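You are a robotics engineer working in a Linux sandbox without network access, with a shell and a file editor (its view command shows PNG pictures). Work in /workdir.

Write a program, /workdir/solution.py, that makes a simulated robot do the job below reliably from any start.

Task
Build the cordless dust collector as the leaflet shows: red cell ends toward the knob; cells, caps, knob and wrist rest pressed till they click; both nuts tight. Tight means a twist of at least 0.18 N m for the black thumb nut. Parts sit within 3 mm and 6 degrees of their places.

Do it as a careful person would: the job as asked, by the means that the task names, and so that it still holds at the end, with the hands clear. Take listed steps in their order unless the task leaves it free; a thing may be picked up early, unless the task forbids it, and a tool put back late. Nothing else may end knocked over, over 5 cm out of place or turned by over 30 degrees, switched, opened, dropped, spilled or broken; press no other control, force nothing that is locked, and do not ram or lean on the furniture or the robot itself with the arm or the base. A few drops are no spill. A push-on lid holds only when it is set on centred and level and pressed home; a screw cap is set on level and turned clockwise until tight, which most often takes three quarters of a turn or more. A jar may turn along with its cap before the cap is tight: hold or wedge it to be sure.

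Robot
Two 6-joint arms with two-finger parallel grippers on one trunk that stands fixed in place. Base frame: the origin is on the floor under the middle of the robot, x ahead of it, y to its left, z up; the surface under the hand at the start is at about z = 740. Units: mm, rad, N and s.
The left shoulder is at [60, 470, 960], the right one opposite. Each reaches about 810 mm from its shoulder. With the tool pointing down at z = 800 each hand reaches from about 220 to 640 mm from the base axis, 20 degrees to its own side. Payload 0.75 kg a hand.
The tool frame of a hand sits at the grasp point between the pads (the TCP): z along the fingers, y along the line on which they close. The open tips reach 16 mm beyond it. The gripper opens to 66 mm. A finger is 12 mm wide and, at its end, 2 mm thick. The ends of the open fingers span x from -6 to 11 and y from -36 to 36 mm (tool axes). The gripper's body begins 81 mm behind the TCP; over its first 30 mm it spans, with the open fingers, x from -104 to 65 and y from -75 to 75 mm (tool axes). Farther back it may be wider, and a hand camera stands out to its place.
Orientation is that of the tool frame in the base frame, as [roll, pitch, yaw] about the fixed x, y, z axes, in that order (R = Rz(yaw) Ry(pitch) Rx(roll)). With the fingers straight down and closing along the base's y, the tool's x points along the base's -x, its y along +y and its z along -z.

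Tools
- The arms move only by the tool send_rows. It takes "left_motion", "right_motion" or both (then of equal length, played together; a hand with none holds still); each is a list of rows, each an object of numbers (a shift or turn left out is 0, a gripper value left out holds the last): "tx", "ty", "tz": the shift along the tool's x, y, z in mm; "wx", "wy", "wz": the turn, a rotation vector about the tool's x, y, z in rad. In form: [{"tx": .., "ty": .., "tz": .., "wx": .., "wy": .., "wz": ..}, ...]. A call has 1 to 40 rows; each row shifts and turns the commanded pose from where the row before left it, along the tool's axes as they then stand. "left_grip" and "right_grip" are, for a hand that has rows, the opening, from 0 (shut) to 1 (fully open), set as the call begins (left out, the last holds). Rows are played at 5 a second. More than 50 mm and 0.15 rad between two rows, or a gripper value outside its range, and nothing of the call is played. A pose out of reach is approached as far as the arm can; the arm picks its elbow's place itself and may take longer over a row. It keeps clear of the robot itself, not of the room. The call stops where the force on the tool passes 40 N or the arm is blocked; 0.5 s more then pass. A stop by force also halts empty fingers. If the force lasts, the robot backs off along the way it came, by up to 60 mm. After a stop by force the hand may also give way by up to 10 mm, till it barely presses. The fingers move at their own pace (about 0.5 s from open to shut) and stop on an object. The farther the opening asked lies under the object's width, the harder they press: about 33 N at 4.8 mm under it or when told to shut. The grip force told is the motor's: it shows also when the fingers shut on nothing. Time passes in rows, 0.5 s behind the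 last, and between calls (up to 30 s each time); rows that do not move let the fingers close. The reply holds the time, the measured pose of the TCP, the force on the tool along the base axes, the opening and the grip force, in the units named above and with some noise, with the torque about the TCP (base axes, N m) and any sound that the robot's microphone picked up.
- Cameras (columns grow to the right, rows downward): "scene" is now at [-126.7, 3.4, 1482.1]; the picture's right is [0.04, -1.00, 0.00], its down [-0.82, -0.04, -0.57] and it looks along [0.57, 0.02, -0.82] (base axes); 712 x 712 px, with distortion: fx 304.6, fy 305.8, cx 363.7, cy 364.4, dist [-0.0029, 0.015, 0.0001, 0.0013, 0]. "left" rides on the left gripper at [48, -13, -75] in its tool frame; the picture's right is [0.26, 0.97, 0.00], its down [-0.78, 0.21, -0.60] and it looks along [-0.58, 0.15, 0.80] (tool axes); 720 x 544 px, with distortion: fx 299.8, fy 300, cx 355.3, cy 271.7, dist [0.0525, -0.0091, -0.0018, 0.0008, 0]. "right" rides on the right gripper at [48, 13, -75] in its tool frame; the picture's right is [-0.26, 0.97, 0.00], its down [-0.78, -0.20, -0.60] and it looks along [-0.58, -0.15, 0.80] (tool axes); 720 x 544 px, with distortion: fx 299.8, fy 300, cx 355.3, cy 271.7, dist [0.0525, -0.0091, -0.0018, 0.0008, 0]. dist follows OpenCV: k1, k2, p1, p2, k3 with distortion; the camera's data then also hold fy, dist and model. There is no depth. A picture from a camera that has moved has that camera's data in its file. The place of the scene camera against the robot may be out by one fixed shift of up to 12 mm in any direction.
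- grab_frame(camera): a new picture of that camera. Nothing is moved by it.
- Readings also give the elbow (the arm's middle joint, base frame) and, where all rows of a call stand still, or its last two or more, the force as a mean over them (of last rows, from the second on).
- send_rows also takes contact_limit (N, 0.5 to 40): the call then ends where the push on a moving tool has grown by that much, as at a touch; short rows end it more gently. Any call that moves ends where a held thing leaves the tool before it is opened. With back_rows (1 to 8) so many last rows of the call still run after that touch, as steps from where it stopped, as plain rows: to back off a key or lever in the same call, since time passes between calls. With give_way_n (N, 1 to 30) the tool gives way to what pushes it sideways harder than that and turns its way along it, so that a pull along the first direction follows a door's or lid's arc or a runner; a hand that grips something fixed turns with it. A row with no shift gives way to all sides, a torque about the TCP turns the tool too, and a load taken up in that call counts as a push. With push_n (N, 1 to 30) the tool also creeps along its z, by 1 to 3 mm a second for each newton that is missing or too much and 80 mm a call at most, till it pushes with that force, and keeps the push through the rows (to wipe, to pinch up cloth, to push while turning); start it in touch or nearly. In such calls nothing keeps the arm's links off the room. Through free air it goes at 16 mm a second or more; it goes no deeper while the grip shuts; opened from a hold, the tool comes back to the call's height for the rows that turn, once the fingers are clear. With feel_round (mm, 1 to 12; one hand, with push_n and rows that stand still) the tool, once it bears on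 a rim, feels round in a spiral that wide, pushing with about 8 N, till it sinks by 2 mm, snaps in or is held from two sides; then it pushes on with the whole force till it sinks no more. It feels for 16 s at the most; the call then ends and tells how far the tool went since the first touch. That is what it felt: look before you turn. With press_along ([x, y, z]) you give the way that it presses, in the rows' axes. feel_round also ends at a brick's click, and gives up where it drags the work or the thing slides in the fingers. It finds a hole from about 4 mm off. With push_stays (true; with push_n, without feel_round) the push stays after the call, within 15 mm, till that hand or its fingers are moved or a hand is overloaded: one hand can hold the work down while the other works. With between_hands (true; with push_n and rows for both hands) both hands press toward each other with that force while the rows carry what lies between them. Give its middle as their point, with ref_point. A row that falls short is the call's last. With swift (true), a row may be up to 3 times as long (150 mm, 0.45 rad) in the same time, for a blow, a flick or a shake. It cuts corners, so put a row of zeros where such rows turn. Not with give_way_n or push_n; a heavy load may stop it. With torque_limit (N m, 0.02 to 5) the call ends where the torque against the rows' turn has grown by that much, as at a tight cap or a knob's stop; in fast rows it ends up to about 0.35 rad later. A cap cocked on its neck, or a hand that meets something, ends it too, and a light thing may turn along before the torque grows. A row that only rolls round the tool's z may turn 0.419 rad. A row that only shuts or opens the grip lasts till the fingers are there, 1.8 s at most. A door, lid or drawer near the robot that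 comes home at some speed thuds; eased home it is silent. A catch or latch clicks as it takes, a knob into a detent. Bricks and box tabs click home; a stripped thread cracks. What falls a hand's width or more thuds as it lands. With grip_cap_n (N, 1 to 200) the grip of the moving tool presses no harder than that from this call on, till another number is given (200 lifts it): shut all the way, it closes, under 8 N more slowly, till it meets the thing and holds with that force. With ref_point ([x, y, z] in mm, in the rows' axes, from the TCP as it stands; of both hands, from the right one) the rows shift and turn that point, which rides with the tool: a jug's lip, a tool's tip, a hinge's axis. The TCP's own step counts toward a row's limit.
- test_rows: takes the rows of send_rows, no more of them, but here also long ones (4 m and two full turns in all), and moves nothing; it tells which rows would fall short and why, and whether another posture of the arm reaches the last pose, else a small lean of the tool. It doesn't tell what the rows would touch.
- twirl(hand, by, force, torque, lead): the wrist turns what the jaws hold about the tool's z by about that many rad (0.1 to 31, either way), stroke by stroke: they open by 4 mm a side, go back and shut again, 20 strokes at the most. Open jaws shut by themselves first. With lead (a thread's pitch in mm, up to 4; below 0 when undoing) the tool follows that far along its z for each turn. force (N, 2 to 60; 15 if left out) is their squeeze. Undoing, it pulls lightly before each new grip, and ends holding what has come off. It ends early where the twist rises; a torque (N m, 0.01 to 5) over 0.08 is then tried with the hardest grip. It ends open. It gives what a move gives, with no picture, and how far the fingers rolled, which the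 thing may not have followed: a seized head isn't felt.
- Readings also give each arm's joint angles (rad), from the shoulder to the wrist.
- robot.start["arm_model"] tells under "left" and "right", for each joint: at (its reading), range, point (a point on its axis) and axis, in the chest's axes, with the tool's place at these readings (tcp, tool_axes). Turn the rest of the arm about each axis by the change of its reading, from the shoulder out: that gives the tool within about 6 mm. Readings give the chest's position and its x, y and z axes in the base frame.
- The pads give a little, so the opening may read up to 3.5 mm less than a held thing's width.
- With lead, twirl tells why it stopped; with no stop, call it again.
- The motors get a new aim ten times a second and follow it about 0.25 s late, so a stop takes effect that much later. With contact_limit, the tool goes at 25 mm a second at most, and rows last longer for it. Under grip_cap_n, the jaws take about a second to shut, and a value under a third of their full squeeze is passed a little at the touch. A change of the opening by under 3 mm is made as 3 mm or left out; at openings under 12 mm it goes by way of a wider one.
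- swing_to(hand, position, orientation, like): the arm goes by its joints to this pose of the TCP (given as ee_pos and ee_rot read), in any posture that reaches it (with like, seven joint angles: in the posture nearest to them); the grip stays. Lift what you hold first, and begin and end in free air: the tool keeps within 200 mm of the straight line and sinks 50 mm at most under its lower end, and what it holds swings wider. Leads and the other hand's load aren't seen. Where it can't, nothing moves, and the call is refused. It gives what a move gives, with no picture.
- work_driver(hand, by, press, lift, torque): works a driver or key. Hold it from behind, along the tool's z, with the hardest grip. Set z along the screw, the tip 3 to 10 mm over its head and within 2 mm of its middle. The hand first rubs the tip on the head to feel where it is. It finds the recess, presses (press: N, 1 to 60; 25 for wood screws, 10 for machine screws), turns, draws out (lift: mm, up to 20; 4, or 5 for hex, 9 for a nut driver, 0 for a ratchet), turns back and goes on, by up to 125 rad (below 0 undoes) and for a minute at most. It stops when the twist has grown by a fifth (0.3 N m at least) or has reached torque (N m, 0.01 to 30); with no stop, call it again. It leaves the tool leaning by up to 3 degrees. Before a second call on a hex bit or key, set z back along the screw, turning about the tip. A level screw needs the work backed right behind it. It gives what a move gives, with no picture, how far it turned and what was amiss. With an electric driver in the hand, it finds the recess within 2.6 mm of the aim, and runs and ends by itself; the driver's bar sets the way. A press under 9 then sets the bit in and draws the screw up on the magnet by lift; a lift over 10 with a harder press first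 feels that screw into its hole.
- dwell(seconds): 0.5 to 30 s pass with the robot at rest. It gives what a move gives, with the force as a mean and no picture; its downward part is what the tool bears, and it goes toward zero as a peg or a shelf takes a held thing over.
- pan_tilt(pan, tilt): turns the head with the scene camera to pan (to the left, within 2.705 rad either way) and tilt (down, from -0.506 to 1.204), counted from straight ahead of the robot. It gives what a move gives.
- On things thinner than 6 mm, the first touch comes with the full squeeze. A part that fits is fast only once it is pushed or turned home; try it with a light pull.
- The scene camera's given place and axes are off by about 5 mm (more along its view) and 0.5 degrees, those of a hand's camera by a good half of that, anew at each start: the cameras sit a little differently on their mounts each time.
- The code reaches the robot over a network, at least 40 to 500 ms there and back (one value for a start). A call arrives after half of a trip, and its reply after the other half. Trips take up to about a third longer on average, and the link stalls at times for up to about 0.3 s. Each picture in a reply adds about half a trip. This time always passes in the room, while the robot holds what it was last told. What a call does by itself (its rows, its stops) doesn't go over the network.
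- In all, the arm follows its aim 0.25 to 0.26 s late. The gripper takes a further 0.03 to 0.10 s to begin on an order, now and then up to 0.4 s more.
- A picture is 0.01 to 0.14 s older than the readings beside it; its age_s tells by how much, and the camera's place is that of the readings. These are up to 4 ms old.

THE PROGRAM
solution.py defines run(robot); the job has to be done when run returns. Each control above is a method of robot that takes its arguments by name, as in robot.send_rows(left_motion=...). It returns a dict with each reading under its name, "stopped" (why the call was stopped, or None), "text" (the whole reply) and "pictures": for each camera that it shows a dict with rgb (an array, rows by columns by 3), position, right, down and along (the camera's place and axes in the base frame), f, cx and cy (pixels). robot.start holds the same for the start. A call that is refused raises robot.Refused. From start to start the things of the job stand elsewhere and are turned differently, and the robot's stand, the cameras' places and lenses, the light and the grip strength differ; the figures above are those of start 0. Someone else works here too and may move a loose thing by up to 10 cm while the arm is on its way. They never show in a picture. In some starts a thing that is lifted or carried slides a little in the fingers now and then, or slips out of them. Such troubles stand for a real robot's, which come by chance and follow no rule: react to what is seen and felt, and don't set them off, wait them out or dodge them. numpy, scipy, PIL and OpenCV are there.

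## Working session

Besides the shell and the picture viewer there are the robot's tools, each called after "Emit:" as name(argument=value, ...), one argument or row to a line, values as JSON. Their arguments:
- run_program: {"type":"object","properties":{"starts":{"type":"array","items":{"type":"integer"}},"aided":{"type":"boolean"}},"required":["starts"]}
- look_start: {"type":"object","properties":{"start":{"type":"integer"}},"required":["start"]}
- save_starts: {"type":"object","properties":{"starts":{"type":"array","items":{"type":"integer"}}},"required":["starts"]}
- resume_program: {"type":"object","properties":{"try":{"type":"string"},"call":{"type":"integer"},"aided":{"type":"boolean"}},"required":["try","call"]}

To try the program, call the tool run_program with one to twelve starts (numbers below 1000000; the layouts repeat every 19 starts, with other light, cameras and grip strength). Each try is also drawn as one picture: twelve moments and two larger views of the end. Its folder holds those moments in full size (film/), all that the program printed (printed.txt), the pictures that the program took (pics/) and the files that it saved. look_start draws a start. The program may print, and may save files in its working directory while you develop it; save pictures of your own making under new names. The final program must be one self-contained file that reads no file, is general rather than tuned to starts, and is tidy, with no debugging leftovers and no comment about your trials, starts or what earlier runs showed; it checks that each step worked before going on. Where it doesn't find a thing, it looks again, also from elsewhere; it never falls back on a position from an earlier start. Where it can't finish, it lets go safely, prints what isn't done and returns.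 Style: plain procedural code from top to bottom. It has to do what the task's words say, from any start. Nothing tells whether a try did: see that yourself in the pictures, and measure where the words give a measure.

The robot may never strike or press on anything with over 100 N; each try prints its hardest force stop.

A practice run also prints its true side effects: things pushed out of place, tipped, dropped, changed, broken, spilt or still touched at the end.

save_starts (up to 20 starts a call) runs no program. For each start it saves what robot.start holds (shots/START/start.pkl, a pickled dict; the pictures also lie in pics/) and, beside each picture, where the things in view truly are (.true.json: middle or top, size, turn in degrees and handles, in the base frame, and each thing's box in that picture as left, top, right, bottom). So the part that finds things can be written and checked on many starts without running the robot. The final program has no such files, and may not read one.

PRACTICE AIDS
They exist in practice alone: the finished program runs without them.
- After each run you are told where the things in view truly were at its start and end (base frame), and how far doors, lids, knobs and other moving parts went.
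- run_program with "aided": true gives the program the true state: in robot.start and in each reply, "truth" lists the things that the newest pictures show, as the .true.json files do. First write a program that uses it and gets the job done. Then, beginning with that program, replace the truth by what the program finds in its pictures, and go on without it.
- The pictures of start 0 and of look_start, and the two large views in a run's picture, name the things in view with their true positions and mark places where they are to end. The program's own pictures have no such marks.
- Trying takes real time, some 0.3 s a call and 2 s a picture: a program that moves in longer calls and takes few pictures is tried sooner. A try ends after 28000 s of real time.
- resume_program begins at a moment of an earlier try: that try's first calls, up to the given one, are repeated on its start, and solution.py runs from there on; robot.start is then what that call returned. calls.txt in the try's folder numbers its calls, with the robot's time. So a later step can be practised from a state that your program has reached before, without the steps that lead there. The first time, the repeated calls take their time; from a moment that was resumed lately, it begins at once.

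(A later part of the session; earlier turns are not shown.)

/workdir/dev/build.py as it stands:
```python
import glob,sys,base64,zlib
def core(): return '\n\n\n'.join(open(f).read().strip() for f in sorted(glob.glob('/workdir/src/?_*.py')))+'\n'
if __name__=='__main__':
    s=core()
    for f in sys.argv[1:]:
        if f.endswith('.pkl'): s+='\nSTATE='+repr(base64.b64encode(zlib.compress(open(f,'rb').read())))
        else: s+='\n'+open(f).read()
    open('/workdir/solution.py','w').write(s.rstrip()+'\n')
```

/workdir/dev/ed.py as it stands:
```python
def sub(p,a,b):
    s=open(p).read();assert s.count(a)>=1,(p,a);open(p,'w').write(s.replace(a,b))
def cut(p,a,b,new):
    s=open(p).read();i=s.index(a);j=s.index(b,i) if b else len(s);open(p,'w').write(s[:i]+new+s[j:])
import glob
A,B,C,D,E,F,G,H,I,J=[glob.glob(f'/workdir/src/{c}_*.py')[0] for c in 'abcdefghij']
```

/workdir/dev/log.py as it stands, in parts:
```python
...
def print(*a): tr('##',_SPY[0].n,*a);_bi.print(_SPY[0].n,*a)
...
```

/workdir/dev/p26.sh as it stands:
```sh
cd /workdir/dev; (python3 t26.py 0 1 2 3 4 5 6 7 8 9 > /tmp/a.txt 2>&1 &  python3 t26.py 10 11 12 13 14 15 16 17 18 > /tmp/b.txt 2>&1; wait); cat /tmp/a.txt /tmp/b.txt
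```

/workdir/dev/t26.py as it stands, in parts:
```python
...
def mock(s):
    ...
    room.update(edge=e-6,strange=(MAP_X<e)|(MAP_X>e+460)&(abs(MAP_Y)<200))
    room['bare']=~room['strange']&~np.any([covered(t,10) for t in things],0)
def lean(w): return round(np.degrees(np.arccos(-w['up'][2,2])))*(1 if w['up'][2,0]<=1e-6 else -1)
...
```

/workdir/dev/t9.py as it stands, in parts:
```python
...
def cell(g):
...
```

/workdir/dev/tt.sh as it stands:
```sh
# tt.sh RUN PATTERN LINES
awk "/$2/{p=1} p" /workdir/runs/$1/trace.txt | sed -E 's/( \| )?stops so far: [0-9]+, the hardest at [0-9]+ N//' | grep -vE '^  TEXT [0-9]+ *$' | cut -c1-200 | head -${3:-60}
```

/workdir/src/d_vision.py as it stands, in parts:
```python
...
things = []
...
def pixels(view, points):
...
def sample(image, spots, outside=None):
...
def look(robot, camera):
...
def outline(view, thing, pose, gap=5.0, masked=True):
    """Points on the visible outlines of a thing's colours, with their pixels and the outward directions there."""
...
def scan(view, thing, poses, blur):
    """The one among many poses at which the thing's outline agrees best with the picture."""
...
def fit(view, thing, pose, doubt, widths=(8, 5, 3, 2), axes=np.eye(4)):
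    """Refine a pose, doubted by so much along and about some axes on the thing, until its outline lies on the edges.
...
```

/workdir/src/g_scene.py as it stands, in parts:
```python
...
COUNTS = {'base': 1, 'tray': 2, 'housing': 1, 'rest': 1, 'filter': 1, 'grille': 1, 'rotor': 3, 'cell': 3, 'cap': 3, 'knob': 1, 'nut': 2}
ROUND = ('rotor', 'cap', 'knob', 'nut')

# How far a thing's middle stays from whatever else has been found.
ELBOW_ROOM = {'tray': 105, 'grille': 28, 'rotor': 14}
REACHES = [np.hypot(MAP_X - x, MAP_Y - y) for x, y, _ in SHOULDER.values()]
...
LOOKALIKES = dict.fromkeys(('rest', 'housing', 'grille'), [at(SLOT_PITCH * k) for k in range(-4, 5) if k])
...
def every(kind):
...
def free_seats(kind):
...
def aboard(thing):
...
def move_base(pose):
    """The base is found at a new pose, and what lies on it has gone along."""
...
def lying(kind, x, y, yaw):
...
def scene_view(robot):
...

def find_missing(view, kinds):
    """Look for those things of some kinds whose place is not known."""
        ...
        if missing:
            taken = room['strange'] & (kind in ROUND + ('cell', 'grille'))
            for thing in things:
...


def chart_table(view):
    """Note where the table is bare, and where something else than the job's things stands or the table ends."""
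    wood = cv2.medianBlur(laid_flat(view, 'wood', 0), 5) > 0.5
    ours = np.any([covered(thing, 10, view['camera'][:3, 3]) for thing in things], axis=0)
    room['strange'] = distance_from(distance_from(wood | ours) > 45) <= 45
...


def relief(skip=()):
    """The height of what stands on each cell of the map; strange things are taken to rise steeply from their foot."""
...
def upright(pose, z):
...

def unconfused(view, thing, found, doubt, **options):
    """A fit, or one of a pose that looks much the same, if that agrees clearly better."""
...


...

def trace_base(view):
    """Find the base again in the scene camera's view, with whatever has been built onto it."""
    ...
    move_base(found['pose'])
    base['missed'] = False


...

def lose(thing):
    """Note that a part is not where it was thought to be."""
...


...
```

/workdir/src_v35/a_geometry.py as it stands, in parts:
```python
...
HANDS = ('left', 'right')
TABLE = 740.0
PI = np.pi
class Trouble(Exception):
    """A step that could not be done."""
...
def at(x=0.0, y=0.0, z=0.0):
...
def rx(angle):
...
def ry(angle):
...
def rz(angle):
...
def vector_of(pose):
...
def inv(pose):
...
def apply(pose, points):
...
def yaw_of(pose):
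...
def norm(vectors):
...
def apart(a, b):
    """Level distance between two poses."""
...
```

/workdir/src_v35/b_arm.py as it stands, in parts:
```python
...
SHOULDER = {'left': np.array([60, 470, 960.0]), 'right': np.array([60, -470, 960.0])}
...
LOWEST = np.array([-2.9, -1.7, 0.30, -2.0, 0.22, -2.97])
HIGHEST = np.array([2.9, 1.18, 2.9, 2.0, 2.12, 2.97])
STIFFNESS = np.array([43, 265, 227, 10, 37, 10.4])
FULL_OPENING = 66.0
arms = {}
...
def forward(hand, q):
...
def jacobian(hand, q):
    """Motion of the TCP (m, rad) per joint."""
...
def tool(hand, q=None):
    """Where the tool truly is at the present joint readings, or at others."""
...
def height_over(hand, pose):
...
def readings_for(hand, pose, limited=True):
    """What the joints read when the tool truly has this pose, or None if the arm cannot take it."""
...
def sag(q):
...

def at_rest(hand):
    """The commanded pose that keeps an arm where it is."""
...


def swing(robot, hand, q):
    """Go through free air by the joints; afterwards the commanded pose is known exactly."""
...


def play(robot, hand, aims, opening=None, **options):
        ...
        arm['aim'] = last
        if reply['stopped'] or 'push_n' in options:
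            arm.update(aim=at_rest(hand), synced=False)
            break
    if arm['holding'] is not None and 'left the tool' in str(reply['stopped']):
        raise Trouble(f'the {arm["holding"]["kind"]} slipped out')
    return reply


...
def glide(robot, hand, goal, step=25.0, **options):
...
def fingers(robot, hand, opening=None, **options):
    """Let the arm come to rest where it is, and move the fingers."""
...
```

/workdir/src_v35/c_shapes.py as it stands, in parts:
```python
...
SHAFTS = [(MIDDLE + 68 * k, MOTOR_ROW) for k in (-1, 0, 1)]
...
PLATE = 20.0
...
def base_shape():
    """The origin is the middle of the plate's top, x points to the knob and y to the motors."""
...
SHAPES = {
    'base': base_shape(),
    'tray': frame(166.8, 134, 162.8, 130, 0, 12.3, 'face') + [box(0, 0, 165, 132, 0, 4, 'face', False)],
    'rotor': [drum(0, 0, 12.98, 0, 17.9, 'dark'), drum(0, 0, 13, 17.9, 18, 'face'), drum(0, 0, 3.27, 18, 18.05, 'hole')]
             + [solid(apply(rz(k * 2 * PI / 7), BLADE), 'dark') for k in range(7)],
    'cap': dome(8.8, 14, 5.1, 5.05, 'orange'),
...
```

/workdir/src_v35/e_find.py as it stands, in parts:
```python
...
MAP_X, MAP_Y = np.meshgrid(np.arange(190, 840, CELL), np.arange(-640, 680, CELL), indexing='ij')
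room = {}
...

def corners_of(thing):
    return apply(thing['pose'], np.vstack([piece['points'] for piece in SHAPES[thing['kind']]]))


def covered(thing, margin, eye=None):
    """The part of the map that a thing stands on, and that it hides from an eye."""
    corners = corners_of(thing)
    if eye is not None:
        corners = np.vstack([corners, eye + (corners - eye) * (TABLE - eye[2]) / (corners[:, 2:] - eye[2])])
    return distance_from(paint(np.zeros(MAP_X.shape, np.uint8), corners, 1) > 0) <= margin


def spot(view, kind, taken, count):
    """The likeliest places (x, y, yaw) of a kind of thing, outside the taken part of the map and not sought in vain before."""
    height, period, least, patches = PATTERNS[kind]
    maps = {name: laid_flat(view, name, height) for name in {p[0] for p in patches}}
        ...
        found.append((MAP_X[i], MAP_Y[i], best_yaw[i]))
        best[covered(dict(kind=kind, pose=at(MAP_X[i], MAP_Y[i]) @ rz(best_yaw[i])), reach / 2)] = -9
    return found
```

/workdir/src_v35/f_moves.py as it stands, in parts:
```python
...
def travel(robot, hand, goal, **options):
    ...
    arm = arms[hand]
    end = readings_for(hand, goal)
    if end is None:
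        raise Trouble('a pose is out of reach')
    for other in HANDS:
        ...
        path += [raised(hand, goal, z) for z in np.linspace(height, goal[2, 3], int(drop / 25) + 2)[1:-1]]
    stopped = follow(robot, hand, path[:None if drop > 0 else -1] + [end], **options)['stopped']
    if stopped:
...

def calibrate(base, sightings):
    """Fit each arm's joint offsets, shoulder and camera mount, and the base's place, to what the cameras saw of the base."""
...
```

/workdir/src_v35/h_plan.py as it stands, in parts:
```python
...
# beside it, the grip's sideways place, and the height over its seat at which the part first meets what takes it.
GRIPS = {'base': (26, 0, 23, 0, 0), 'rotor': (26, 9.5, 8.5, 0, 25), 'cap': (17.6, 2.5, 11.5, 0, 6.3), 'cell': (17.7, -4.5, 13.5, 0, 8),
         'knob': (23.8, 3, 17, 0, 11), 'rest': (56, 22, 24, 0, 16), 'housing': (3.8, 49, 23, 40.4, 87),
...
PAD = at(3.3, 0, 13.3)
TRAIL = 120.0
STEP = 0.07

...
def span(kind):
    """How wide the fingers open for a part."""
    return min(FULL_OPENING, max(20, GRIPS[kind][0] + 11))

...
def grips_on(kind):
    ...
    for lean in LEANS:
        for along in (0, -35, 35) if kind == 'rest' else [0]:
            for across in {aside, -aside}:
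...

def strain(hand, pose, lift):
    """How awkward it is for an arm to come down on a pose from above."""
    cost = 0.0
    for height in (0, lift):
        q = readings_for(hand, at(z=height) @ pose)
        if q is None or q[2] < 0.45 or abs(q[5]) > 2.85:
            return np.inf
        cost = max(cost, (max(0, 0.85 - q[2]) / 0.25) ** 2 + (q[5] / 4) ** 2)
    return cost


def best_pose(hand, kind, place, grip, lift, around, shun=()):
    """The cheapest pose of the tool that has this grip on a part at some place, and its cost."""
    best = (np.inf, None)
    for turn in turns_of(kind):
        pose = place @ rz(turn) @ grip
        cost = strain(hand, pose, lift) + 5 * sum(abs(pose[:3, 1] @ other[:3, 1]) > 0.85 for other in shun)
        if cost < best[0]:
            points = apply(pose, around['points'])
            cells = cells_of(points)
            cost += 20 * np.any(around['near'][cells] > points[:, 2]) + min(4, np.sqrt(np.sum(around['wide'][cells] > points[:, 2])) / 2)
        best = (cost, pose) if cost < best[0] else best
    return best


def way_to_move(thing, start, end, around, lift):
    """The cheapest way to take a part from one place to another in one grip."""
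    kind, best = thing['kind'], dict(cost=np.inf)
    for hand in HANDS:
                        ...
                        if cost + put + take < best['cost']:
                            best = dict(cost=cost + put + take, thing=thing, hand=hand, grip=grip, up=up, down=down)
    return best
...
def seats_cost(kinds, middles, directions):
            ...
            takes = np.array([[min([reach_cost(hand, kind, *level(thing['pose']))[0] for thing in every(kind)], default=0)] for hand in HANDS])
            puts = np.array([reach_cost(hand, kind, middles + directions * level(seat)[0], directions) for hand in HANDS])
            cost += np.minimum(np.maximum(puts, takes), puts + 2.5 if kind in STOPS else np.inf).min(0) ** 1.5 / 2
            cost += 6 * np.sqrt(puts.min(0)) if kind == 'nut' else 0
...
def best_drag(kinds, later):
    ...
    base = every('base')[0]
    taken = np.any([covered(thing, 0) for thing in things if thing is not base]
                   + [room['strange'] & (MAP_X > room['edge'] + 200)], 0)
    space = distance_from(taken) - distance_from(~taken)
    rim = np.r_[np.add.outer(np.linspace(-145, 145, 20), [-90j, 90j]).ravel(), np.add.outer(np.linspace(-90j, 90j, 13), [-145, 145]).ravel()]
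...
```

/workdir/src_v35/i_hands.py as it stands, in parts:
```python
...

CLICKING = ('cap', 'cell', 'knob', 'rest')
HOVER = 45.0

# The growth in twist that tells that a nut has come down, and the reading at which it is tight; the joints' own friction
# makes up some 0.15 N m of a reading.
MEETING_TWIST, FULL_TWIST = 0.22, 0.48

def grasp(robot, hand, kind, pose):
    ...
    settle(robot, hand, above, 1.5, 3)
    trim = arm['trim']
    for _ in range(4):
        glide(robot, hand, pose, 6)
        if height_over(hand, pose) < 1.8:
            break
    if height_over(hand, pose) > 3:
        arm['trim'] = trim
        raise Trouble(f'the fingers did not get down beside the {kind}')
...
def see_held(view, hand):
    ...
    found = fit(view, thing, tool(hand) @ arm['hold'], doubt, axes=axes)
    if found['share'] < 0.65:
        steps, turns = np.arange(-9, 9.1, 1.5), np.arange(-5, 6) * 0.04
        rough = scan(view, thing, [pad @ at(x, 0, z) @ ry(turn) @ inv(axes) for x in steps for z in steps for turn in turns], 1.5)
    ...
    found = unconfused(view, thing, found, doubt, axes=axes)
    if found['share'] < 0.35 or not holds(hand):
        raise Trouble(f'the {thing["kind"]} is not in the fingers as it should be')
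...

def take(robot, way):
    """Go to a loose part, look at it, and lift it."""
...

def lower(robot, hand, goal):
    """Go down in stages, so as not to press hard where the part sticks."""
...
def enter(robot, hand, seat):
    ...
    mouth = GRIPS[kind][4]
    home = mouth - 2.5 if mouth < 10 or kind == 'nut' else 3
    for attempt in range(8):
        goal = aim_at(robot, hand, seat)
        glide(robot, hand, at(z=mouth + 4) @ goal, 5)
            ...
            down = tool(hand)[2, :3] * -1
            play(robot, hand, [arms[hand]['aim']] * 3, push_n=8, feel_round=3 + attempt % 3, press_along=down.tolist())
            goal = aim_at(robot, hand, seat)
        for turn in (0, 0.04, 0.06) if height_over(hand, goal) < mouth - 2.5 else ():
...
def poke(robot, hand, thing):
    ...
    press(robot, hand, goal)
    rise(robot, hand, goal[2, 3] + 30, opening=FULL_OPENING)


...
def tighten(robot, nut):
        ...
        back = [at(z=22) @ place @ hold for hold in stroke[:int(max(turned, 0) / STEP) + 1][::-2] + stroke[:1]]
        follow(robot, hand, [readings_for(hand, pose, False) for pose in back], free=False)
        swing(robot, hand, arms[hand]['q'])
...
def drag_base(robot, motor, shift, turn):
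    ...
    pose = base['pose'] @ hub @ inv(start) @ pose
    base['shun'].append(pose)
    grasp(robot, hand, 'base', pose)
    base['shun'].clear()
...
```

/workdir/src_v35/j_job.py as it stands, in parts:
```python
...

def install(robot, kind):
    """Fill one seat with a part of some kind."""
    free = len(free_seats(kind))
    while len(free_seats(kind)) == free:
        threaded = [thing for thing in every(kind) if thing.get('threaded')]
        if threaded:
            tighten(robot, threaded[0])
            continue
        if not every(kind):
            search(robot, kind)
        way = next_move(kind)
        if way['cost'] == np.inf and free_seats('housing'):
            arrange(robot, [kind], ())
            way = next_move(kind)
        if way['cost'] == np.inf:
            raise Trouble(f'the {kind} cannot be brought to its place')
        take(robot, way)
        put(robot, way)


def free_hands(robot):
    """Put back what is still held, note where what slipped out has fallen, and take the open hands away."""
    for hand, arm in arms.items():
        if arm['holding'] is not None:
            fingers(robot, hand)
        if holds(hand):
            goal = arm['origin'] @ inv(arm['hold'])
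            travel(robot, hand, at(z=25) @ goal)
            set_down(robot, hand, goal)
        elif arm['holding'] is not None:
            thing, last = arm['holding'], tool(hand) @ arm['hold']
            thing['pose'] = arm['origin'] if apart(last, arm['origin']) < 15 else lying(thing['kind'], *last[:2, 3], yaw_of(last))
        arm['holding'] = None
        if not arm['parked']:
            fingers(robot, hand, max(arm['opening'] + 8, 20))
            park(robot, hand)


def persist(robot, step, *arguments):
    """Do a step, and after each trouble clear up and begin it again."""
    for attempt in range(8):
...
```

```bash
cd /workdir/dev; cat > e53.py <<'E'
from ed import *
# ---- arm
sub(B,'''        if reply['stopped'] or 'push_n' in options:
            arm.update(aim=at_rest(hand), synced=False)
            break
''','''        if reply['stopped'] or 'push_n' in options:
            arm.update(aim=at_rest(hand), synced=False)
            break
        if 'out of reach' in reply['text']:
            arm.update(aim=at_rest(hand, -arm['force'] * [0, 0, 1]), synced=False)
            break
''')
cut(B,"def at_rest(hand):","def swing",'''def at_rest(hand, force=(0, 0, 0)):
    """The commanded pose that keeps an arm where it is, pressing with some force."""
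    q = arms[hand]['q']
    return forward(hand, q - sag(q) + arms[hand]['trim'] + jacobian(hand, q)[:3].T @ force / STIFFNESS)


''')
# ---- moves
sub(F,'''    end = readings_for(hand, goal)
    if end is None:
''','''    end = readings_for(hand, goal, False)
    if end is None:
''')
sub(F,"path[:None if drop > 0 else -1] + [end], **options)","path[:None if drop > 0 else -1] + [end.clip(LOWEST, HIGHEST)], **options)")
sub(F,'''def calibrate(base, sightings):''','''def look_down(robot, point, height):
    """A view of a point from above, by the nearer hand that gets there; None if neither does."""
    for hand in sorted(HANDS, key=lambda hand: norm(SHOULDER[hand] - point)):
        pose = gaze(hand, point, height, 0)
        if pose is not None:
            travel(robot, hand, pose, opening=FULL_OPENING)
            return look(robot, hand)
    return None


def calibrate(base, sightings):''')
# ---- find
cut(E,"def corners_of(thing):","def spot(",'''def corners_of(thing):
    return apply(thing['pose'], np.vstack([piece['points'] for piece in SHAPES[thing['kind']]]))


def covered(solids, margin, eye=None):
    """The part of the map that some solids, given by their corners, stand on and hide from an eye."""
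    chart = np.zeros(MAP_X.shape, np.uint8)
    for corners in solids:
        if eye is not None:
            corners = np.vstack([corners, eye + (corners - eye) * (TABLE - eye[2]) / (corners[:, 2:] - eye[2])])
        paint(chart, corners, 1)
    return distance_from(chart > 0) <= margin


''')
sub(E,"best[covered(dict(kind=kind, pose=at(MAP_X[i], MAP_Y[i]) @ rz(best_yaw[i])), reach / 2)] = -9",
      "best[covered([corners_of(dict(kind=kind, pose=at(MAP_X[i], MAP_Y[i]) @ rz(best_yaw[i])))], reach / 2)] = -9")
# ---- scene
cut(G,"def find_missing(view, kinds):","def chart_table",'''def off_limits(kind, taken, margin):
    """Where a thing's middle is not looked for: near what is taken, out of reach, and on strange things that could pass for it."""
    taken = taken | room['strange'] & (kind in ROUND + ('cell', 'grille'))
    return (distance_from(taken) <= margin) | (np.minimum(*REACHES) > 770 - 1.2 * ELBOW_ROOM.get(kind, 0))


def find_missing(view, kinds):
    """Look for those things of some kinds whose place is not known."""
    for kind in kinds:
        missing = (len(free_seats(kind)) if kind in SEATS else COUNTS[kind]) - len(every(kind))
        if missing:
            taken = covered([corners_of(thing) for thing in things if thing['kind'] != 'tray'], 3, view['camera'][:3, 3])
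            places = spot(view, kind, off_limits(kind, taken, ELBOW_ROOM.get(kind, 5)), missing)
            things.extend([dict(kind=kind, pose=lying(kind, *place)) for place in places])


''')
sub(G,"ours = np.any([covered(thing, 10, view['camera'][:3, 3]) for thing in things], axis=0)","ours = covered(map(corners_of, things), 10, view['camera'][:3, 3])")
cut(G,"def unconfused(","def trace_base",'''def restings(thing):
    """Ways in which a part may have come to lie at its place: on a seat, or level or aslant on what is there."""
    kind, flat = thing['kind'], upright(thing['pose'], 0)
    poses = [every('base')[0]['pose'] @ seat for seat in free_seats(kind)]
    poses = [pose for pose in poses if apart(pose, flat) < 30]
    floors = cv2.morphologyEx(relief([thing]), cv2.MORPH_OPEN, disc(10))[covered([corners_of(thing)], 4)]
    for floor in np.unique(np.percentile(floors, [5, 50, 95], method='nearest').round()):
        for tilt in [np.eye(4)] + [rx(angle) for angle in (-0.4, -0.2, 0.2, 0.4)] + [ry(angle) for angle in (-0.3, -0.12, 0.12, 0.3)]:
            poses.append(at(z=floor - corners_of(dict(kind=kind, pose=flat @ tilt))[:, 2].min()) @ flat @ tilt)
    return poses


def match(view, thing, prior, reach, doubt):
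    """The best fit of a part within some reach of a pose."""
    kind, steps = thing['kind'], np.linspace(-reach, reach, 2 * int(reach / 1.5) + 1)
    turns = {'rotor': np.arange(-3, 4) * 0.128, 'cell': np.arange(-3, 4) * reach / 200}.get(
        kind, [0] if kind in ROUND else np.arange(-2, 3) * reach / 600)
    rough = scan(view, thing, [at(x, y) @ turned for turned in [prior @ rz(turn) for turn in turns] for x in steps for y in steps], 1.5)
    return fit(view, thing, rough, doubt, (8, 5, 3, 2) if kind in ROUND else (12, 8, 5, 3, 2))


def notice(view, thing, reach, fallen=False):
    """Update a loose part from a hand camera's view, if it shows within some reach of where it was thought."""
    kind = thing['kind']
    doubt = [4, 4, 3, 0.001, 0.12, 0.1] if kind == 'cell' else [4, 4, 1.5, 0.005, 0.005, 0.1]
    found = match(view, thing, thing['pose'], reach, doubt)
    if found['share'] < 0.75:
        loose = [6, 6, 6, 0.001 if kind == 'cell' else 0.12, 0.12, 0.1]
        others = [match(view, thing, pose, reach, loose) for pose in [thing['pose']] + (restings(thing) if fallen else [])]
        least = max(0.8 if kind in ROUND else 0.7, found['share'] + 0.15)
        found = max([found] + [other for other in others if other['share'] > least and other['count'] >= 12], key=share_of)
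    twins = [fit(view, thing, found['pose'] @ twin, doubt) for twin in LOOKALIKES.get(kind, ())]
    found = max([found] + [twin for twin in twins if twin['share'] > max(0.68, found['share'] + 0.03)], key=share_of)
    seen = found['share'] > 0.6 and found['count'] >= 12
    if seen:
        thing.update(pose=found['pose'], seen=True)
    return seen


def notice_base(view, reach=20):
    """Update the base from a hand camera's view, searching within some reach of where it was."""
    base = every('base')[0]
    prior, steps = upright(base['pose'], TABLE + PLATE), np.linspace(-reach, reach, 15)
    doubt, widths = [3, 3, 1, 0.003, 0.003, 0.02], (8, 5, 3, 2)
    if len(outline(view, base, prior)['points']) < 70:
        move_base(fit(view, base, prior, np.divide(doubt, 4), (3, 2))['pose'])
        return
    found = fit(view, base, prior, doubt, widths)
    if found['share'] < 0.7:
        rough = scan(view, base, [at(x, y) @ prior @ rz(turn) for turn in steps / 120 for x in steps for y in steps], 2)
        other = fit(view, base, rough, doubt, widths)
        found = other if other['share'] > max(0.6, found['share']) else found
    if found['share'] < 0.45:
        raise Trouble('the base is not where it was')
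    move_base(found['pose'])


''')
cut(G,"    base['missed'] = False\n","def lose(thing):",'''

def survey_base(robot):
    """Look at the whole base with a free hand; if it has gone far, with the scene camera first."""
    base = every('base')[0]
    try:
        notice_base(look_down(robot, base['pose'][:3, 3], 190), 25)
    except Trouble:
        trace_base(scene_view(robot))
        notice_base(look_down(robot, base['pose'][:3, 3], 170), 25)


def confirm(robot, thing):
    """Have a good look at the place where a part may lie, and count on it if it is there."""
    view = look_down(robot, thing['pose'][:3, 3], 150 if thing['kind'] in SMALL else 190)
    seen = view is not None and notice(view, thing, 20, fallen=True)
    (things if seen else room['misses']).append(thing)
    return seen


def search(robot, kind):
    """Find a part of some kind: where it was lost, with the scene camera, and with the hands' cameras all over the table."""
    lost = [miss for miss in room['misses'] if miss['kind'] == kind][-1:]
    if lost and confirm(robot, dict(lost[0])):
        return
    colours = {piece['colour'] for piece in SHAPES[kind]} - {'face', 'hole'}
    alike = [apply(thing['pose'], piece['points']) for thing in things for piece in SHAPES[thing['kind']] if piece['colour'] in colours]
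    sweep = [(room['edge'] + x, y * side) for side in (-1, 1) for x, y in ((110, 400), (330, 400), (330, 130), (110, 130))]
    for place in [miss['pose'][:2, 3] for miss in lost] + [None] + sweep:
        view = scene_view(robot) if place is None else look_down(robot, np.r_[place, TABLE], 230)
        if view is not None:
            for found in spot(balanced(view), kind, off_limits(kind, covered(alike, 3, view['camera'][:3, 3]), 2), 2):
                if confirm(robot, dict(kind=kind, pose=lying(kind, *found))):
                    return
    room['misses'] = []
    things[:] = [thing for thing in things if thing['kind'] not in SEATS or aboard(thing)]
    find_missing(scene_view(robot), [other for other in COUNTS if other in SEATS])
    raise Trouble(f'no {kind} was found')


''')
sub(G,"ROUND = ('rotor', 'cap', 'knob', 'nut')\n","ROUND = ('rotor', 'cap', 'knob', 'nut')\nSMALL = ROUND + ('cell',)\nCLICKING = ('cap', 'cell', 'knob', 'rest')\n")
sub(G,"(kind in ROUND + ('cell', 'grille'))","(kind in SMALL + ('grille',))")
sub(I,"CLICKING = ('cap', 'cell', 'knob', 'rest')\n","")
# ---- plan
sub(H,"'cell': (17.7, -4.5, 13.5, 0, 8)","'cell': (17.7, -6, 15, 0, 8)")
sub(H,"LEANS = ","ALONG = {'rest': (0, -35, 35), 'cell': (0, -15, 15)}\nLEANS = ")
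sub(H,"for along in (0, -35, 35) if kind == 'rest' else [0]:","for along in ALONG.get(kind, [0]):")
sub(H,"max(20, GRIPS[kind][0] + 11))","max(20, GRIPS[kind][0] + (8 if kind == 'cell' else 11)))")
cut(H,"def strain(","def way_to_move",'''def strain(hand, pose, lift):
    """How awkward it is for an arm to come down on a pose from above, and to press there without meeting the trunk."""
    cost = 0.0
    for height in (0, lift):
        q = readings_for(hand, at(z=height) @ pose)
        if q is None or q[2] < 0.45 or abs(q[5]) > 2.85:
            return np.inf
        cost = max(cost, (max(0, 0.85 - q[2]) / 0.25) ** 2 + (q[5] / 4) ** 2)
    corners = apply(pose, BODY_CORNERS)
    return cost + (np.minimum(TRUNK_X - corners[:, 0], TRUNK_Z - corners[:, 2]).max().clip(0, 20) / 5) ** 2


def best_pose(hand, kind, place, grip, lift, around, shun=()):
    """The cheapest pose of the tool that has this grip on a part at some place, and its cost. Some holds are shunned."""
    best = (np.inf, None)
    for turn in turns_of(kind):
        hold = rz(turn) @ grip
        pose = place @ hold
        cost = strain(hand, pose, lift) + 5 * sum(abs(hold[:3, 1] @ other[:3, 1]) > 0.85 and apart(hold @ PAD, other @ PAD) < 8 for other in shun)
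        if cost < best[0]:
            points = apply(pose, around['points'])
            cells = cells_of(points)
            cost += 20 * np.any(around['near'][cells] > points[:, 2]) + min(4, np.sqrt(np.sum(around['wide'][cells] > points[:, 2])) / 2)
        best = (cost, pose) if cost < best[0] else best
    return best


''')
sub(H,"best = dict(cost=cost + put + take, thing=thing, hand=hand, grip=grip, up=up, down=down)","best = dict(cost=cost + put + take, taking=take, thing=thing, hand=hand, grip=grip, up=up, down=down)")
sub(H,"TRAIL = 120.0\n","BODY_CORNERS = [(x, y * side, z) for x, y, z in ((65, 36, -70), (35, 75, -78), (-30, 75, -78), (-104, 36, -81)) for side in (-1, 1)]\nTRUNK_X, TRUNK_Z = 190, 885\nTRAIL = 120.0\n")
sub(H,'''            puts = np.array([reach_cost(hand, kind, middles + directions * level(seat)[0], directions) for hand in HANDS])
''','''            spots = middles + directions * level(seat)[0]
            puts = np.array([reach_cost(hand, kind, spots, directions) for hand in HANDS])
            cost += (np.maximum(0, TRUNK_X + 85 - spots.real) / 12) ** 2 if kind in CLICKING else 0
''')
sub(H,'''    taken = np.any([covered(thing, 0) for thing in things if thing is not base]
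                   + [room['strange'] & (MAP_X > room['edge'] + 200)], 0)
''','''    taken = covered([corners_of(thing) for thing in things if thing is not base], 0) | room['strange'] & (MAP_X > room['edge'] + 200)
''')
# ---- hands
sub(I,'''    trim = arm['trim']
    for _ in range(4):
        glide(robot, hand, pose, 6)
        if height_over(hand, pose) < 1.8:
            break
''','''    trim = arm['trim']
    for _ in range(4):
        before = height_over(hand, pose)
        glide(robot, hand, pose, 6)
        if not 1.8 < height_over(hand, pose) < max(5, before - 1.5):
            break
''')
cut(I,"    if found['share'] < 0.65:\n        steps, turns","    if found['share'] < 0.35",'''    steps, turns = np.arange(-12, 12.1, 1.5), np.arange(-5, 6) * 0.04
    for shifts, least in (([0], 0), (steps[2:-2], 0.7)):
        if found['share'] < 0.65:
            poses = [at(z=z) @ pad @ at(x) @ ry(turn) @ inv(axes) for x in shifts for z in steps for turn in turns]
            slid = fit(view, thing, scan(view, thing, poses, 1.5), np.multiply(doubt, 2), axes=axes)
            found = slid if slid['share'] > max(least, found['share'] + 0.12) else found
''')
cut(I,"def take(robot, way):","def lower(",'''def cramped(view, cell):
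    """The holds on a cell for which the picture shows something standing in the fingers' way."""
    grey = cv2.GaussianBlur(view['smooth'].mean(2), (0, 0), 1)
    sharp = np.hypot(*np.gradient(grey)) / (grey + 30) * (view['mask'] == 0)
    beside, place = np.mgrid[-7:8, 12:19, -5:2:3].reshape(3, -1).T, upright(cell['pose'], cell['pose'][2, 3])
    clutter = np.array([max(np.percentile(sample(sharp, pixels(view, apply(place @ at(along), beside * [1, side, 1]))[None]), 85)
                            for side in (-1, 1)) for along in ALONG['cell']])
    return [at(along) @ inv(PAD) for along, much in zip(ALONG['cell'], clutter) if much > max(0.04, clutter.min() + 0.018)]


def hover(robot, hand, thing, pose):
    """Go with open fingers over the pose in which a part is to be taken, and see where it is."""
    points = apply(pose, underside(FULL_OPENING))
    clear = np.max(cv2.dilate(relief([thing]), disc(6))[cells_of(points)] - points[:, 2]) + 8
    travel(robot, hand, at(z=np.clip(clear, HOVER, 110)) @ pose, opening=FULL_OPENING)
    view = look(robot, hand)
    if not notice(view, thing, 18):
        thing['shun'].append(inv(thing['pose']) @ pose)
        raise lose(thing)
    for other in things:
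        if other['kind'] in SMALL and not other.get('seen') and apart(other['pose'], thing['pose']) < 100:
            notice(view, other, 12)
    if thing['kind'] == 'cell' and not thing['shun'] and not aboard(thing):
        thing['shun'] += cramped(view, thing)


def take(robot, way, insist):
    """Go to a loose part, look at it, and lift it; or tell that what is seen calls for another plan."""
    hand, thing, pose = way['hand'], way['thing'], way['up']
    arm, kind, shun = arms[hand], thing['kind'], thing.setdefault('shun', [])
    for _ in range(2):
        hover(robot, hand, thing, pose)
        cost, pose = best_pose(hand, kind, thing['pose'], way['grip'], 40, obstacles(thing), shun)
        if pose is None or cost > way['taking'] + 3 and not insist:
            return False
        if norm(vector_of(inv(tool(hand)) @ pose)[3:]) < 0.6:
            break
    shun.append(inv(thing['pose']) @ pose)
    grasp(robot, hand, kind, pose)
    aside = (inv(tool(hand)) @ pose)[1, 3]
    arm.update(holding=thing, origin=thing['pose'], gripped=tool(hand), hold=at(y=-aside) @ inv(tool(hand)) @ thing['pose'])
    glide(robot, hand, at(z=25) @ tool(hand), 8)
    see_held(look(robot, hand), hand)
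    shun.clear()
    return True


def aim_at(robot, hand, seat, loaded=False):
    """Look at the base and, unless it is under load, at the held part; gives the tool's pose that puts the part on a seat."""
    arm, view = arms[hand], look(robot, hand)
    kind = arm['holding']['kind']
    if not loaded:
        see_held(view, hand)
    notice_base(view)
    place = every('base')[0]['pose'] @ seat
    turn = yaw_of(inv(place) @ tool(hand) @ arm['hold'])
    return place @ rz(turn if kind in ROUND else PI * np.round(turn / PI)) @ inv(arm['hold'])


''')
sub(I,'''    home = mouth - 2.5 if mouth < 10 or kind == 'nut' else 3
    for attempt in range(8):
''','''    home = FAR_ENOUGH.get(kind, 3)
    for attempt in range(5):
''')
sub(I,"press_along=down.tolist())\n            goal = aim_at(robot, hand, seat)","press_along=down.tolist())\n            goal = aim_at(robot, hand, seat, loaded=True)")
sub(I,"HOVER = 45.0\n","HOVER = 45.0\n\n# At this height over its seat a part is in what guides it.\nFAR_ENOUGH = {'cap': 3.8, 'cell': 5.5, 'housing': 16, 'filter': 8, 'nut': 10}\n")
sub(I,"    rise(robot, hand, goal[2, 3] + 30, opening=FULL_OPENING)\n","    rise(robot, hand, goal[2, 3] + 30)\n    fingers(robot, hand, FULL_OPENING)\n")
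sub(I,"[readings_for(hand, pose, False) for pose in back]","[raised(hand, pose, 0) for pose in back]")
sub(I,"    base['shun'].append(pose)\n","    base['shun'].append(inv(base['pose'] @ hub) @ pose)\n")
# ---- job
cut(J,"def install(robot, kind):",None,'''def install(robot, kind):
    """Fill one seat with a part of some kind."""
    free = len(free_seats(kind))
    for turn in range(10):
        threaded = [thing for thing in every(kind) if thing.get('threaded')]
        if threaded:
            tighten(robot, threaded[0])
        else:
            if not every(kind):
                search(robot, kind)
            way = next_move(kind)
            if way['cost'] == np.inf and free_seats('housing'):
                arrange(robot, [kind], ())
                way = next_move(kind)
            if way['cost'] == np.inf:
                break
            if take(robot, way, insist=turn % 3 == 2):
                put(robot, way)
        if len(free_seats(kind)) < free:
            return
    raise Trouble(f'the {kind} cannot be brought to its place')


def free_hands(robot):
    """Put back what is still held, note where what slipped out may have fallen, and take the open hands away."""
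    for hand, arm in arms.items():
        thing = arm['holding']
        if thing is not None:
            fingers(robot, hand)
        if holds(hand):
            goal = arm['origin'] @ inv(arm['hold'])
            goal = arm['gripped'] if readings_for(hand, goal) is None else goal
            travel(robot, hand, at(z=25) @ goal)
            set_down(robot, hand, goal)
        elif thing is not None:
            last = tool(hand) @ arm['hold']
            thing['pose'] = arm['origin'] if apart(last, arm['origin']) < 15 else lying(thing['kind'], *last[:2, 3], yaw_of(last))
            arm['holding'] = None
            lose(thing)
        if not arm['parked']:
            fingers(robot, hand, max(arm['opening'] + 8, 20))
            park(robot, hand)


def persist(robot, step, *arguments):
    """Do a step; after each trouble clear up, look where the base is, and begin the step again."""
    for attempt in range(12):
        try:
            if attempt:
                free_hands(robot)
                if step in (arrange, install):
                    survey_base(robot)
            return step(robot, *arguments)
        except (Trouble, robot.Refused) as trouble:
            reason = str(trouble)
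            print(f'Trying again: {reason}.')
    raise Trouble(reason)


def build(robot):
    persist(robot, get_ready)
    for kinds, later in ((BELOW, ABOVE), (ABOVE, ())):
        persist(robot, arrange, kinds, later)
        for kind in kinds:
            while free_seats(kind):
                persist(robot, install, kind)


def run(robot):
    try:
        build(robot)
        print('The dust collector is built.')
    except Trouble as trouble:
        undone = [kind for kind in SEATS if not every('base') or free_seats(kind)]
        print(f'Gave up: {trouble}. Not fitted: {", ".join(undone)}.')
    try:
        persist(robot, free_hands)
    except Trouble as trouble:
        print(f'The hands are not clear: {trouble}.')
''')
sub('/workdir/dev/t26.py',"np.any([covered(t,10) for t in things],0)","covered(map(corners_of,things),10)")
E
python3 e53.py && python3 -c "import off" && bash p26.sh
```

```text
0 yaw-88 [m1 -90,0 7d g9] rot r8> l0 r21 r8 cap r0> l8 r21 r8 cel r21 r8 r0 kno r0 res r8 hou l0 fil l0 gri l0 nut r8> l0<l0:5.7> r-8<r0:5.7> 2s
1 yaw-6 [m1 -40,-70 10d g12] rot r15 r8 r0 cap r15 r8 r0 cel r0 r0 r0 kno r15(23) res r0 [m1 0,100 -7d g4] hou l0 fil l0 gri l0 nut r21(4)> l15<l15:2.2> r15<l0:5.7> 1s
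2 yaw-174 [m2 -20,-70 6d g136] rot r21 r8 r0 cap r21 r8 r0 cel r8> l0 r-27 r8 kno r0 res r-21 [m1 10,60 7d g6] hou l0 fil l0 gri l0 nut r8> l15<l15:2.1> r0<l0:5.7> 2s
3 yaw5 [m2 -30,-60 -5d g13] rot r21 r15 r27 cap r21 r15 r8 cel r0 r0 r0 kno r15 res r0 hou l0 fil l0 gri l0 nut r27<l0:5.7> r0<l0:5.7> 2s
4 yaw-169 [m2 -10,-70 7d g14] rot r15 r15 r21 cap r15 r0 r0 cel r27 r8 r0 kno r0 res r8 [m2 -30,110 -19d g808] hou l-15 fil l-21 gri l-21 nut r27<r32:1.5> r0<l0:5.7> 1s
5 yaw7 [m2 -40,-90 -8d g25] rot r0> l8 r21 r32 cap r32 r21 r15 cel r-15 r0 r0 kno r-27(4) res r0 [m2 0,70 10d g3] hou l0 fil l0 gri l0 nut r27(4)> l0<l0:5.7> r21<l0:5.7> 2s
6 yaw-86 [m2 -80,0 -13d g5] [m0 -50,-10 9d g6] rot r8> l0 r15> l0 r42(4) cap r8> l0 r8> l0 r27 cel l32 r32 r15 kno r0 res r21 hou l0 fil l0 gri l0 nut r27(5)> l0<l0:5.7> r15<l0:5.7> 4s
7 yaw-89 [m1 -60,0 4d g6] rot r15 r0 r8 cap r15 r0 r0 cel r0 r0 r0 kno r0 res r0 hou l15 fil l-15 gri l-15 nut r27<l0:5.7> r0<r0:5.7> 1s
8 yaw-163 [m0 -40,-80 -20d g3] rot r27 r15 r27 cap r27 r15 r8 cel l-15 XXX kno r-15> l0 res l21 [m0 20,100 23d g5] hou l0 fil l0 gri l0 nut r27(4)> l8<l0:5.7> r15<l0:5.7> 2s
9 yaw-175 [m2 -10,-50 5d g13] [m0 -10,-30 -7d g2] rot r8 r0 r21 cap r8 r0 r0 cel r-27 r15 r0 kno r0 res r15 [m2 0,120 -20d g232] hou l15 fil l15 gri l-15 nut r27<r32:1.7> r8<r0:5.7> 1s
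10 yaw-1 [m1 -40,-90 12d g29] rot r21 r8 r32 cap r21 r8 r0 cel r8 r0 r0 kno r27 res r0 [m1 -10,100 -7d g132] hou l0 fil l8 gri l-8 nut r15(5)> l27<l27:1.3> r8<l0:5.7> 1s
11 yaw91 [m1 -50,0 -3d g31] rot r21 r15 r21 cap r21 r8 r8 cel r8(5)> l15 r-21 r8 kno r8(6)> l15 res r15 hou l0 fil l0 gri l0 nut r32<l0:5.7> r0<r0:5.7> 2s
12 yaw4 rot r21 r8 r21 cap r21 r8 r0 cel r8 r0 r0 kno r-21 res r0 [m1 -10,80 -4d g4] hou l0 fil l0 gri l0 nut r21(4)> l8<l8:2.2> r15<l0:5.7> 1s
13 yaw-90 [m1 -110,0 8d g13] [m2 -10,-10 -3d g2] rot r0> l0 r21 r15 cap r0> l0 r21 r8 cel r-27 r15 r0 kno r0 res r15 hou l0 fil l0 gri l0 nut r15> l0<l0:5.7> r0<l0:5.7> 3s
14 yaw-91 [m1 -80,0 5d g5] rot r27 r15 r0 cap r27 r15 r0 cel r15 r0 r0 kno r0 res r0 hou l0 fil l0 gri l0 nut r0> l8<l0:5.7> r0<r0:5.7> 2s
15 yaw-90 [m1 -90,10 8d g5] rot r8 r0 r0 cap r8 r0 r0 cel r0 r0 r0 kno r0 res r0 hou l8 fil l8 gri l8 nut r21<l0:5.7> r0<r0:5.7> 1s
16 yaw-93 [m1 -110,0 7d g8] rot r15 r0 r0 cap r15 r0 r0 cel r8 r0 r0 kno r0 res r0 hou l0 fil l0 gri l0 nut r27<l0:5.7> r0<r0:5.7> 1s
17 yaw-24 [m0 -90,-80 27d g40] rot r27 r15 r21 cap r27 r15 r8 cel r-8 r0 r0 kno r21 res r0 hou l0 fil l0 gri l0 nut r8> l0<l0:5.7> r8<l0:5.7> 2s
18 yaw90 [m1 -70,0 -4d g8] rot r8 r21 r27 cap r8 r0 r0 cel r-21 r0 r0 kno r8> l0 res r8 hou l0 fil l8 gri l8 nut r15<l0:5.7> r0<r0:5.7> 1s
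```

```bash
cd /workdir; mkdir -p /tmp/old && cp dev/*.py /tmp/old/ && cd /tmp/old && sed -i 's#/workdir/src/#/workdir/src_v35/#' build.py && sed -i "s#/workdir/dev#/tmp/old#" off.py && sed -i 's#covered(map(corners_of,things),10)#np.any([covered(t,10) for t in things],0)#' t26.py && python3 t26.py 1 5 8 9 11 2>&1 | tail; cat /workdir/dev/lay.py | head -30
```

```text
1 yaw-6 [m1 -40,-70 10d g12] rot r15 r8 r0 cap r15 r8 r0 cel r0 r0 r0 kno r15(23) res r0 [m1 0,100 -7d g4] hou l0 fil l0 gri l0 nut r21(4)> l15<l15:2.2> r15<l0:5.7> 1s
5 yaw7 [m2 -40,-90 -8d g25] rot r0> l8 r21 r32 cap r32 r21 r15 cel r-15 r0 r0 kno r-27(4) res r0 [m2 0,70 10d g3] hou l0 fil l0 gri l0 nut r27(4)> l0<l0:5.7> r21<l0:5.7> 2s
8 yaw-163 [m1 -40,-50 -10d g4] [m0 -10,-30 -7d g2] rot r21 r15 r27 cap r21 r15 r8 cel l-15 r37(31)> l0 r37(32)> l0 kno r21 res l21 [m1 10,90 8d g4] hou l0 fil l0 gri l0 nut r27(4)> l8<l0:5.7> r15<l0:5.7> 2s
9 yaw-175 [m2 -10,-50 5d g13] [m0 -10,-30 -7d g2] rot r8 r0 r21 cap r8 r0 r0 cel r-27 r15 r0 kno r0 res r15 [m2 0,120 -20d g232] hou l15 fil l15 gri l-15 nut r27<r32:1.7> r8<r0:5.7> 1s
11 yaw91 [m1 -50,0 -3d g31] rot r21 r15 r21 cap r21 r8 r8 cel r8(5)> l15 r-21 r8 kno r8(6)> l15 res r15 hou l0 fil l0 gri l0 nut r32<l0:5.7> r0<r0:5.7> 1s
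import json,glob,numpy as np
def things(s):
    out=[]
    for c in('scene','left','right'):
        for t in json.load(open(f'/workdir/shots/{s}/pics/000_{c}.true.json'))['things']:
            if not any(u['name']==t['name'] and u['centre']==t['centre'] for u in out): out.append(t)
    return out
AB={'collector base':'B','fan rotor':'R','fan housing':'H','pleated filter':'F','collector grille':'G','rotor cap':'c','battery cell':'C','black thumb nut':'N','wrist rest':'W','speed knob':'K'}
if __name__=='__main__':
  for s in range(19):
    T=things(s);o=''
    for a in 'BHFGWRCcNK':
        for t in T:
            if AB.get(t['name'])==a:
                c=t['centre'];o+=f" {a}{c[0]:.0f},{c[1]:.0f}"+(f"@{t['yaw']:.0f}" if a in'BHFGWC' else '')+(f"t{t['tilt']}" if t['tilt']>4 else '')+('T' if t['foot_top_z'][0]<742 and a!='B' else '')
    print(s,o,[t['name'] for t in T if t['name'] not in AB])
```

```bash
cd /workdir/dev; python3 lay.py | sed -n '2p;9p'; bash tt.sh 035_start46 'CALIB' 200 | grep -E 'PLAN|DRAG|dragged|FOUND' | head -24; cat > t55.py <<'E'
from t26 import *
s=8;SHAPES['base']=base_shape();mock(s);base=every('base')[0]
gain,m,sh,turn=best_drag(BELOW,ABOVE);h=base['pose']@at(*SHAFTS[m]);move_base(at(sh.real,sh.imag)@h@rz(turn)@inv(at(*SHAFTS[m])))
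print(base['pose'][:3,3],np.degrees(yaw_of(base['pose'])),room['edge'])
for t in every('cell'):
    around=obstacles(t)
    print('cell',t['pose'][:3,3],np.degrees(yaw_of(t['pose'])))
    for hand in HANDS:
        print(hand,'take',[(round(np.degrees(np.arccos(-g[2,2]))),round(c+best_pose(hand,'cell',t['pose'],g,40,around)[0],1)) for c,g in grips_on('cell') if abs((g@PAD)[0,3])<1 and np.isfinite(best_pose(hand,'cell',t['pose'],g,40,around)[0])])
for p in SEATS['cell']+STOPS['cell']:
    P=base['pose']@p;print(P[:3,3])
    for hand in HANDS:
        print(hand,'put',[(round(np.degrees(np.arccos(-g[2,2]))),round(c+best_pose(hand,'cell',P,g,18,around)[0],1)) for c,g in grips_on('cell') if abs((g@PAD)[0,3])<1 and np.isfinite(best_pose(hand,'cell',P,g,18,around)[0])])
E
python3 t55.py | sed 's/np.float64//g'
```

```text
1  B473,14@-6 H588,303@-87 F476,298@-87 G368,293@-87 W363,-305@-91 R599,-219 R598,-307 R597,-395 C452,-218@-91 C451,-306@-91 C450,-394@-91 c524,-198 c524,-242 c523,-285 N501,-421 N534,-361 []
8  B424,141@-163 H538,447@-92 F426,451@-92 G318,455@-92 W312,-160@-90 R643,-118T R547,-159 R547,-247 C400,-72@-90 C400,-160@-90 C400,-248@-90 c472,-52 c472,-95 c472,-138 N472,-182 N472,-225 []
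FOUND None tray[424.0 -170.0 740.0] tray[446.0 448.0 740.0] housing[546.0 456.0 744.0] rest[312.0 -168.0 744.0] filter[428.0 446.0 752.0]
FOUND None grille[322.0 450.0 752.0] rotor[546.0 -256.0 744.0] rotor[544.0 -170.0 744.0] rotor[644.0 -128.0 740.0] cell[402.0 -168.0 756.0] cell[402.0 -78.0 756.0] cell[402.0 -258.0 756.0] cap[472.0 -
DRAG? 6.7 1 (-50-60j) -11.6
 dragged [-49.9 -59.1] -6.6
DRAG? 2.6 0 (-10-30j) -7.3
 dragged [-2.5 -23.1] -5.4
DRAG? 0.2 0 -10j -2.2
PLAN rotor cost 1.2 right lean 21 [544.0 -170.0] ->  [-86.0 40.0] call 53 t 107.0
PLAN rotor cost 0.4 right lean 8 [549.2 -255.4] ->  [-18.0 40.0] call 83 t 150.8
PLAN rotor cost 2.1 right lean 27 [644.0 -128.0] ->  [50.0 40.0] call 109 t 179.0
PLAN cap cost 1.1 right lean 21 [470.0 -102.0] ->  [-86.0 40.0] call 137 t 210.2
PLAN cap cost 0.3 right lean 8 [473.2 -147.2] ->  [-18.0 40.0] call 164 t 244.8
PLAN cap cost 0.2 right lean 8 [474.6 -60.9] ->  [50.0 40.0] call 192 t 279.7
PLAN cell cost 3.3 left lean 20 [402.9 -79.2] ->  [-92.0 -54.0] call 219 t 313.8
PLAN cell cost 6.2 right lean 21 [402.0 -258.0] -> stop [-92.0 -54.0] call 226 t 335.2
PLAN cell cost 1.2 left lean 0 [366.3 79.9] ->  [-92.0 -54.0] call 246 t 369.5
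PLAN cell cost 3.0 left lean 21 [401.7 -89.9] ->  [56.0 -54.0] call 273 t 405.4
PLAN cell cost 6.7 right lean 18 [401.3 -175.3] -> stop [-18.0 -54.0] call 302 t 437.4
PLAN cell cost 1.6 left lean 0 [365.8 79.4] ->  [-18.0 -54.0] call 323 t 479.9
PLAN knob cost 0.7 right lean 15 [494.0 -326.0] ->  [126.0 -54.0] call 351 t 516.7
PLAN knob cost 0.1 left lean 0 [253.5 111.0] ->  [126.0 -54.0] call 389 t 575.6
FOUND None knob[500.0 328.0 744.0]
PLAN knob cost 23.4 left lean 15 [500.0 328.0] ->  [126.0 -54.0] call 395 t 590.2
FOUND None knob[492.0 338.0 744.0]
[394.41  92.83 760.  ] 176.65968423227673 224
cell [400. -72. 757.] -90.0
left take [(15, (1.8)), (21, (1.2)), (21, (1.5)), (27, (1.9)), (27, (2.8)), (32, (2.6)), (37, (3.5)), (42, (4.5))]
right take [(0, (0.4)), (0, (0.0)), (8, (0.6)), (8, (0.2)), (8, (0.5)), (8, (0.2)), (15, (1.0)), (15, (0.6)), (15, (0.9)), (15, (0.6)), (21, (1.6)), (21, (1.2)), (21, (1.4)), (21, (1.5)), (27, (1.9)), (27, (2.0)), (32, (2.7)), (37, (3.6)), (42, (4.6))]
cell [ 400. -160.  757.] -90.0
left take []
right take [(0, (0.3)), (0, (0.0)), (8, (0.5)), (8, (0.2)), (8, (0.5)), (8, (0.2)), (15, (0.9)), (15, (0.6)), (15, (0.8)), (15, (0.6)), (21, (1.5)), (21, (1.2)), (21, (1.3)), (21, (1.1)), (27, (2.2)), (27, (2.0)), (27, (2.0)), (27, (1.8)), (32, (3.0)), (32, (2.8)), (37, (3.8)), (37, (3.7)), (42, (4.8)), (42, (4.7))]
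cell [ 400. -248.  757.] -90.0
left take []
right take [(0, (0.3)), (0, (0.1)), (8, (0.5)), (8, (0.2)), (8, (0.4)), (8, (0.2)), (15, (0.9)), (15, (0.7)), (15, (0.7)), (15, (0.6)), (21, (1.5)), (21, (1.3)), (21, (1.2)), (21, (1.1)), (27, (2.2)), (27, (2.0)), (27, (1.9)), (27, (1.8)), (32, (3.0)), (32, (2.8)), (37, (3.8)), (37, (3.7)), (42, (4.8)), (42, (4.8))]
[489.4  141.38 772.5 ]
left put [(0, (0.4)), (0, (0.0)), (8, (0.6)), (8, (0.2)), (8, (0.5)), (8, (0.2)), (15, (1.3)), (15, (0.6)), (15, (0.9)), (15, (1.3)), (21, (1.2)), (21, (1.4)), (27, (1.9)), (27, (2.1)), (32, (2.7)), (37, (3.6)), (42, (4.6))]
right put []
[415.53 145.69 772.5 ]
left put [(0, (0.4)), (0, (0.0)), (8, (0.6)), (8, (0.2)), (8, (0.5)), (8, (0.2)), (15, (1.0)), (15, (0.6)), (15, (0.9)), (15, (0.6)), (21, (1.5)), (21, (1.2)), (21, (1.3)), (21, (1.1)), (27, (2.2)), (27, (1.9)), (27, (2.0)), (27, (1.8)), (32, (3.0)), (32, (2.7)), (37, (4.1)), (37, (3.6)), (42, (4.7))]
right put []
[341.66 150.01 772.5 ]
left put [(0, (0.3)), (0, (0.0)), (8, (0.5)), (8, (0.2)), (8, (0.5)), (8, (0.2)), (15, (1.0)), (15, (0.6)), (15, (0.8)), (15, (0.6)), (21, (1.5)), (21, (1.2)), (21, (1.3)), (21, (1.1)), (27, (2.2)), (27, (2.0)), (27, (2.0)), (27, (1.8)), (32, (3.0)), (32, (2.8)), (37, (3.8)), (37, (3.7)), (42, (4.8)), (42, (4.7))]
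right put []
[295.4  112.64 768.8 ]
left put [(0, (24.6)), (0, (23.9)), (8, (24.4)), (8, (24.1)), (8, (34.1)), (8, (24.1)), (15, (24.8)), (15, (24.3)), (15, (40.4)), (15, (24.5)), (21, (25.3)), (21, (24.8)), (21, (40.9)), (21, (25.1)), (27, (26.0)), (27, (25.6)), (27, (41.4)), (27, (25.7)), (32, (26.8)), (32, (26.4)), (37, (27.8)), (37, (27.3)), (42, (28.8)), (42, (28.3))]
right put []
[379.26 107.74 768.8 ]
left put [(0, (0.3)), (0, (0.0)), (8, (0.5)), (8, (0.2)), (8, (1.0)), (8, (0.7)), (15, (0.9)), (15, (0.6)), (15, (1.3)), (15, (1.3)), (21, (1.5)), (21, (1.2)), (21, (1.8)), (21, (1.8)), (27, (2.2)), (27, (2.8)), (27, (3.1)), (27, (2.5)), (32, (3.8)), (32, (24.4)), (37, (4.7)), (37, (25.8)), (42, (27.2))]
right put []
[447.14 103.78 768.8 ]
left put [(0, (0.4)), (0, (0.7)), (8, (0.6)), (8, (0.9)), (8, (1.4)), (8, (0.2)), (15, (1.0)), (15, (1.3)), (15, (1.7)), (15, (0.6)), (21, (2.3)), (21, (1.9)), (21, (2.2)), (27, (2.6)), (27, (2.9)), (32, (3.7)), (37, (4.6)), (42, (5.6))]
right put []
```

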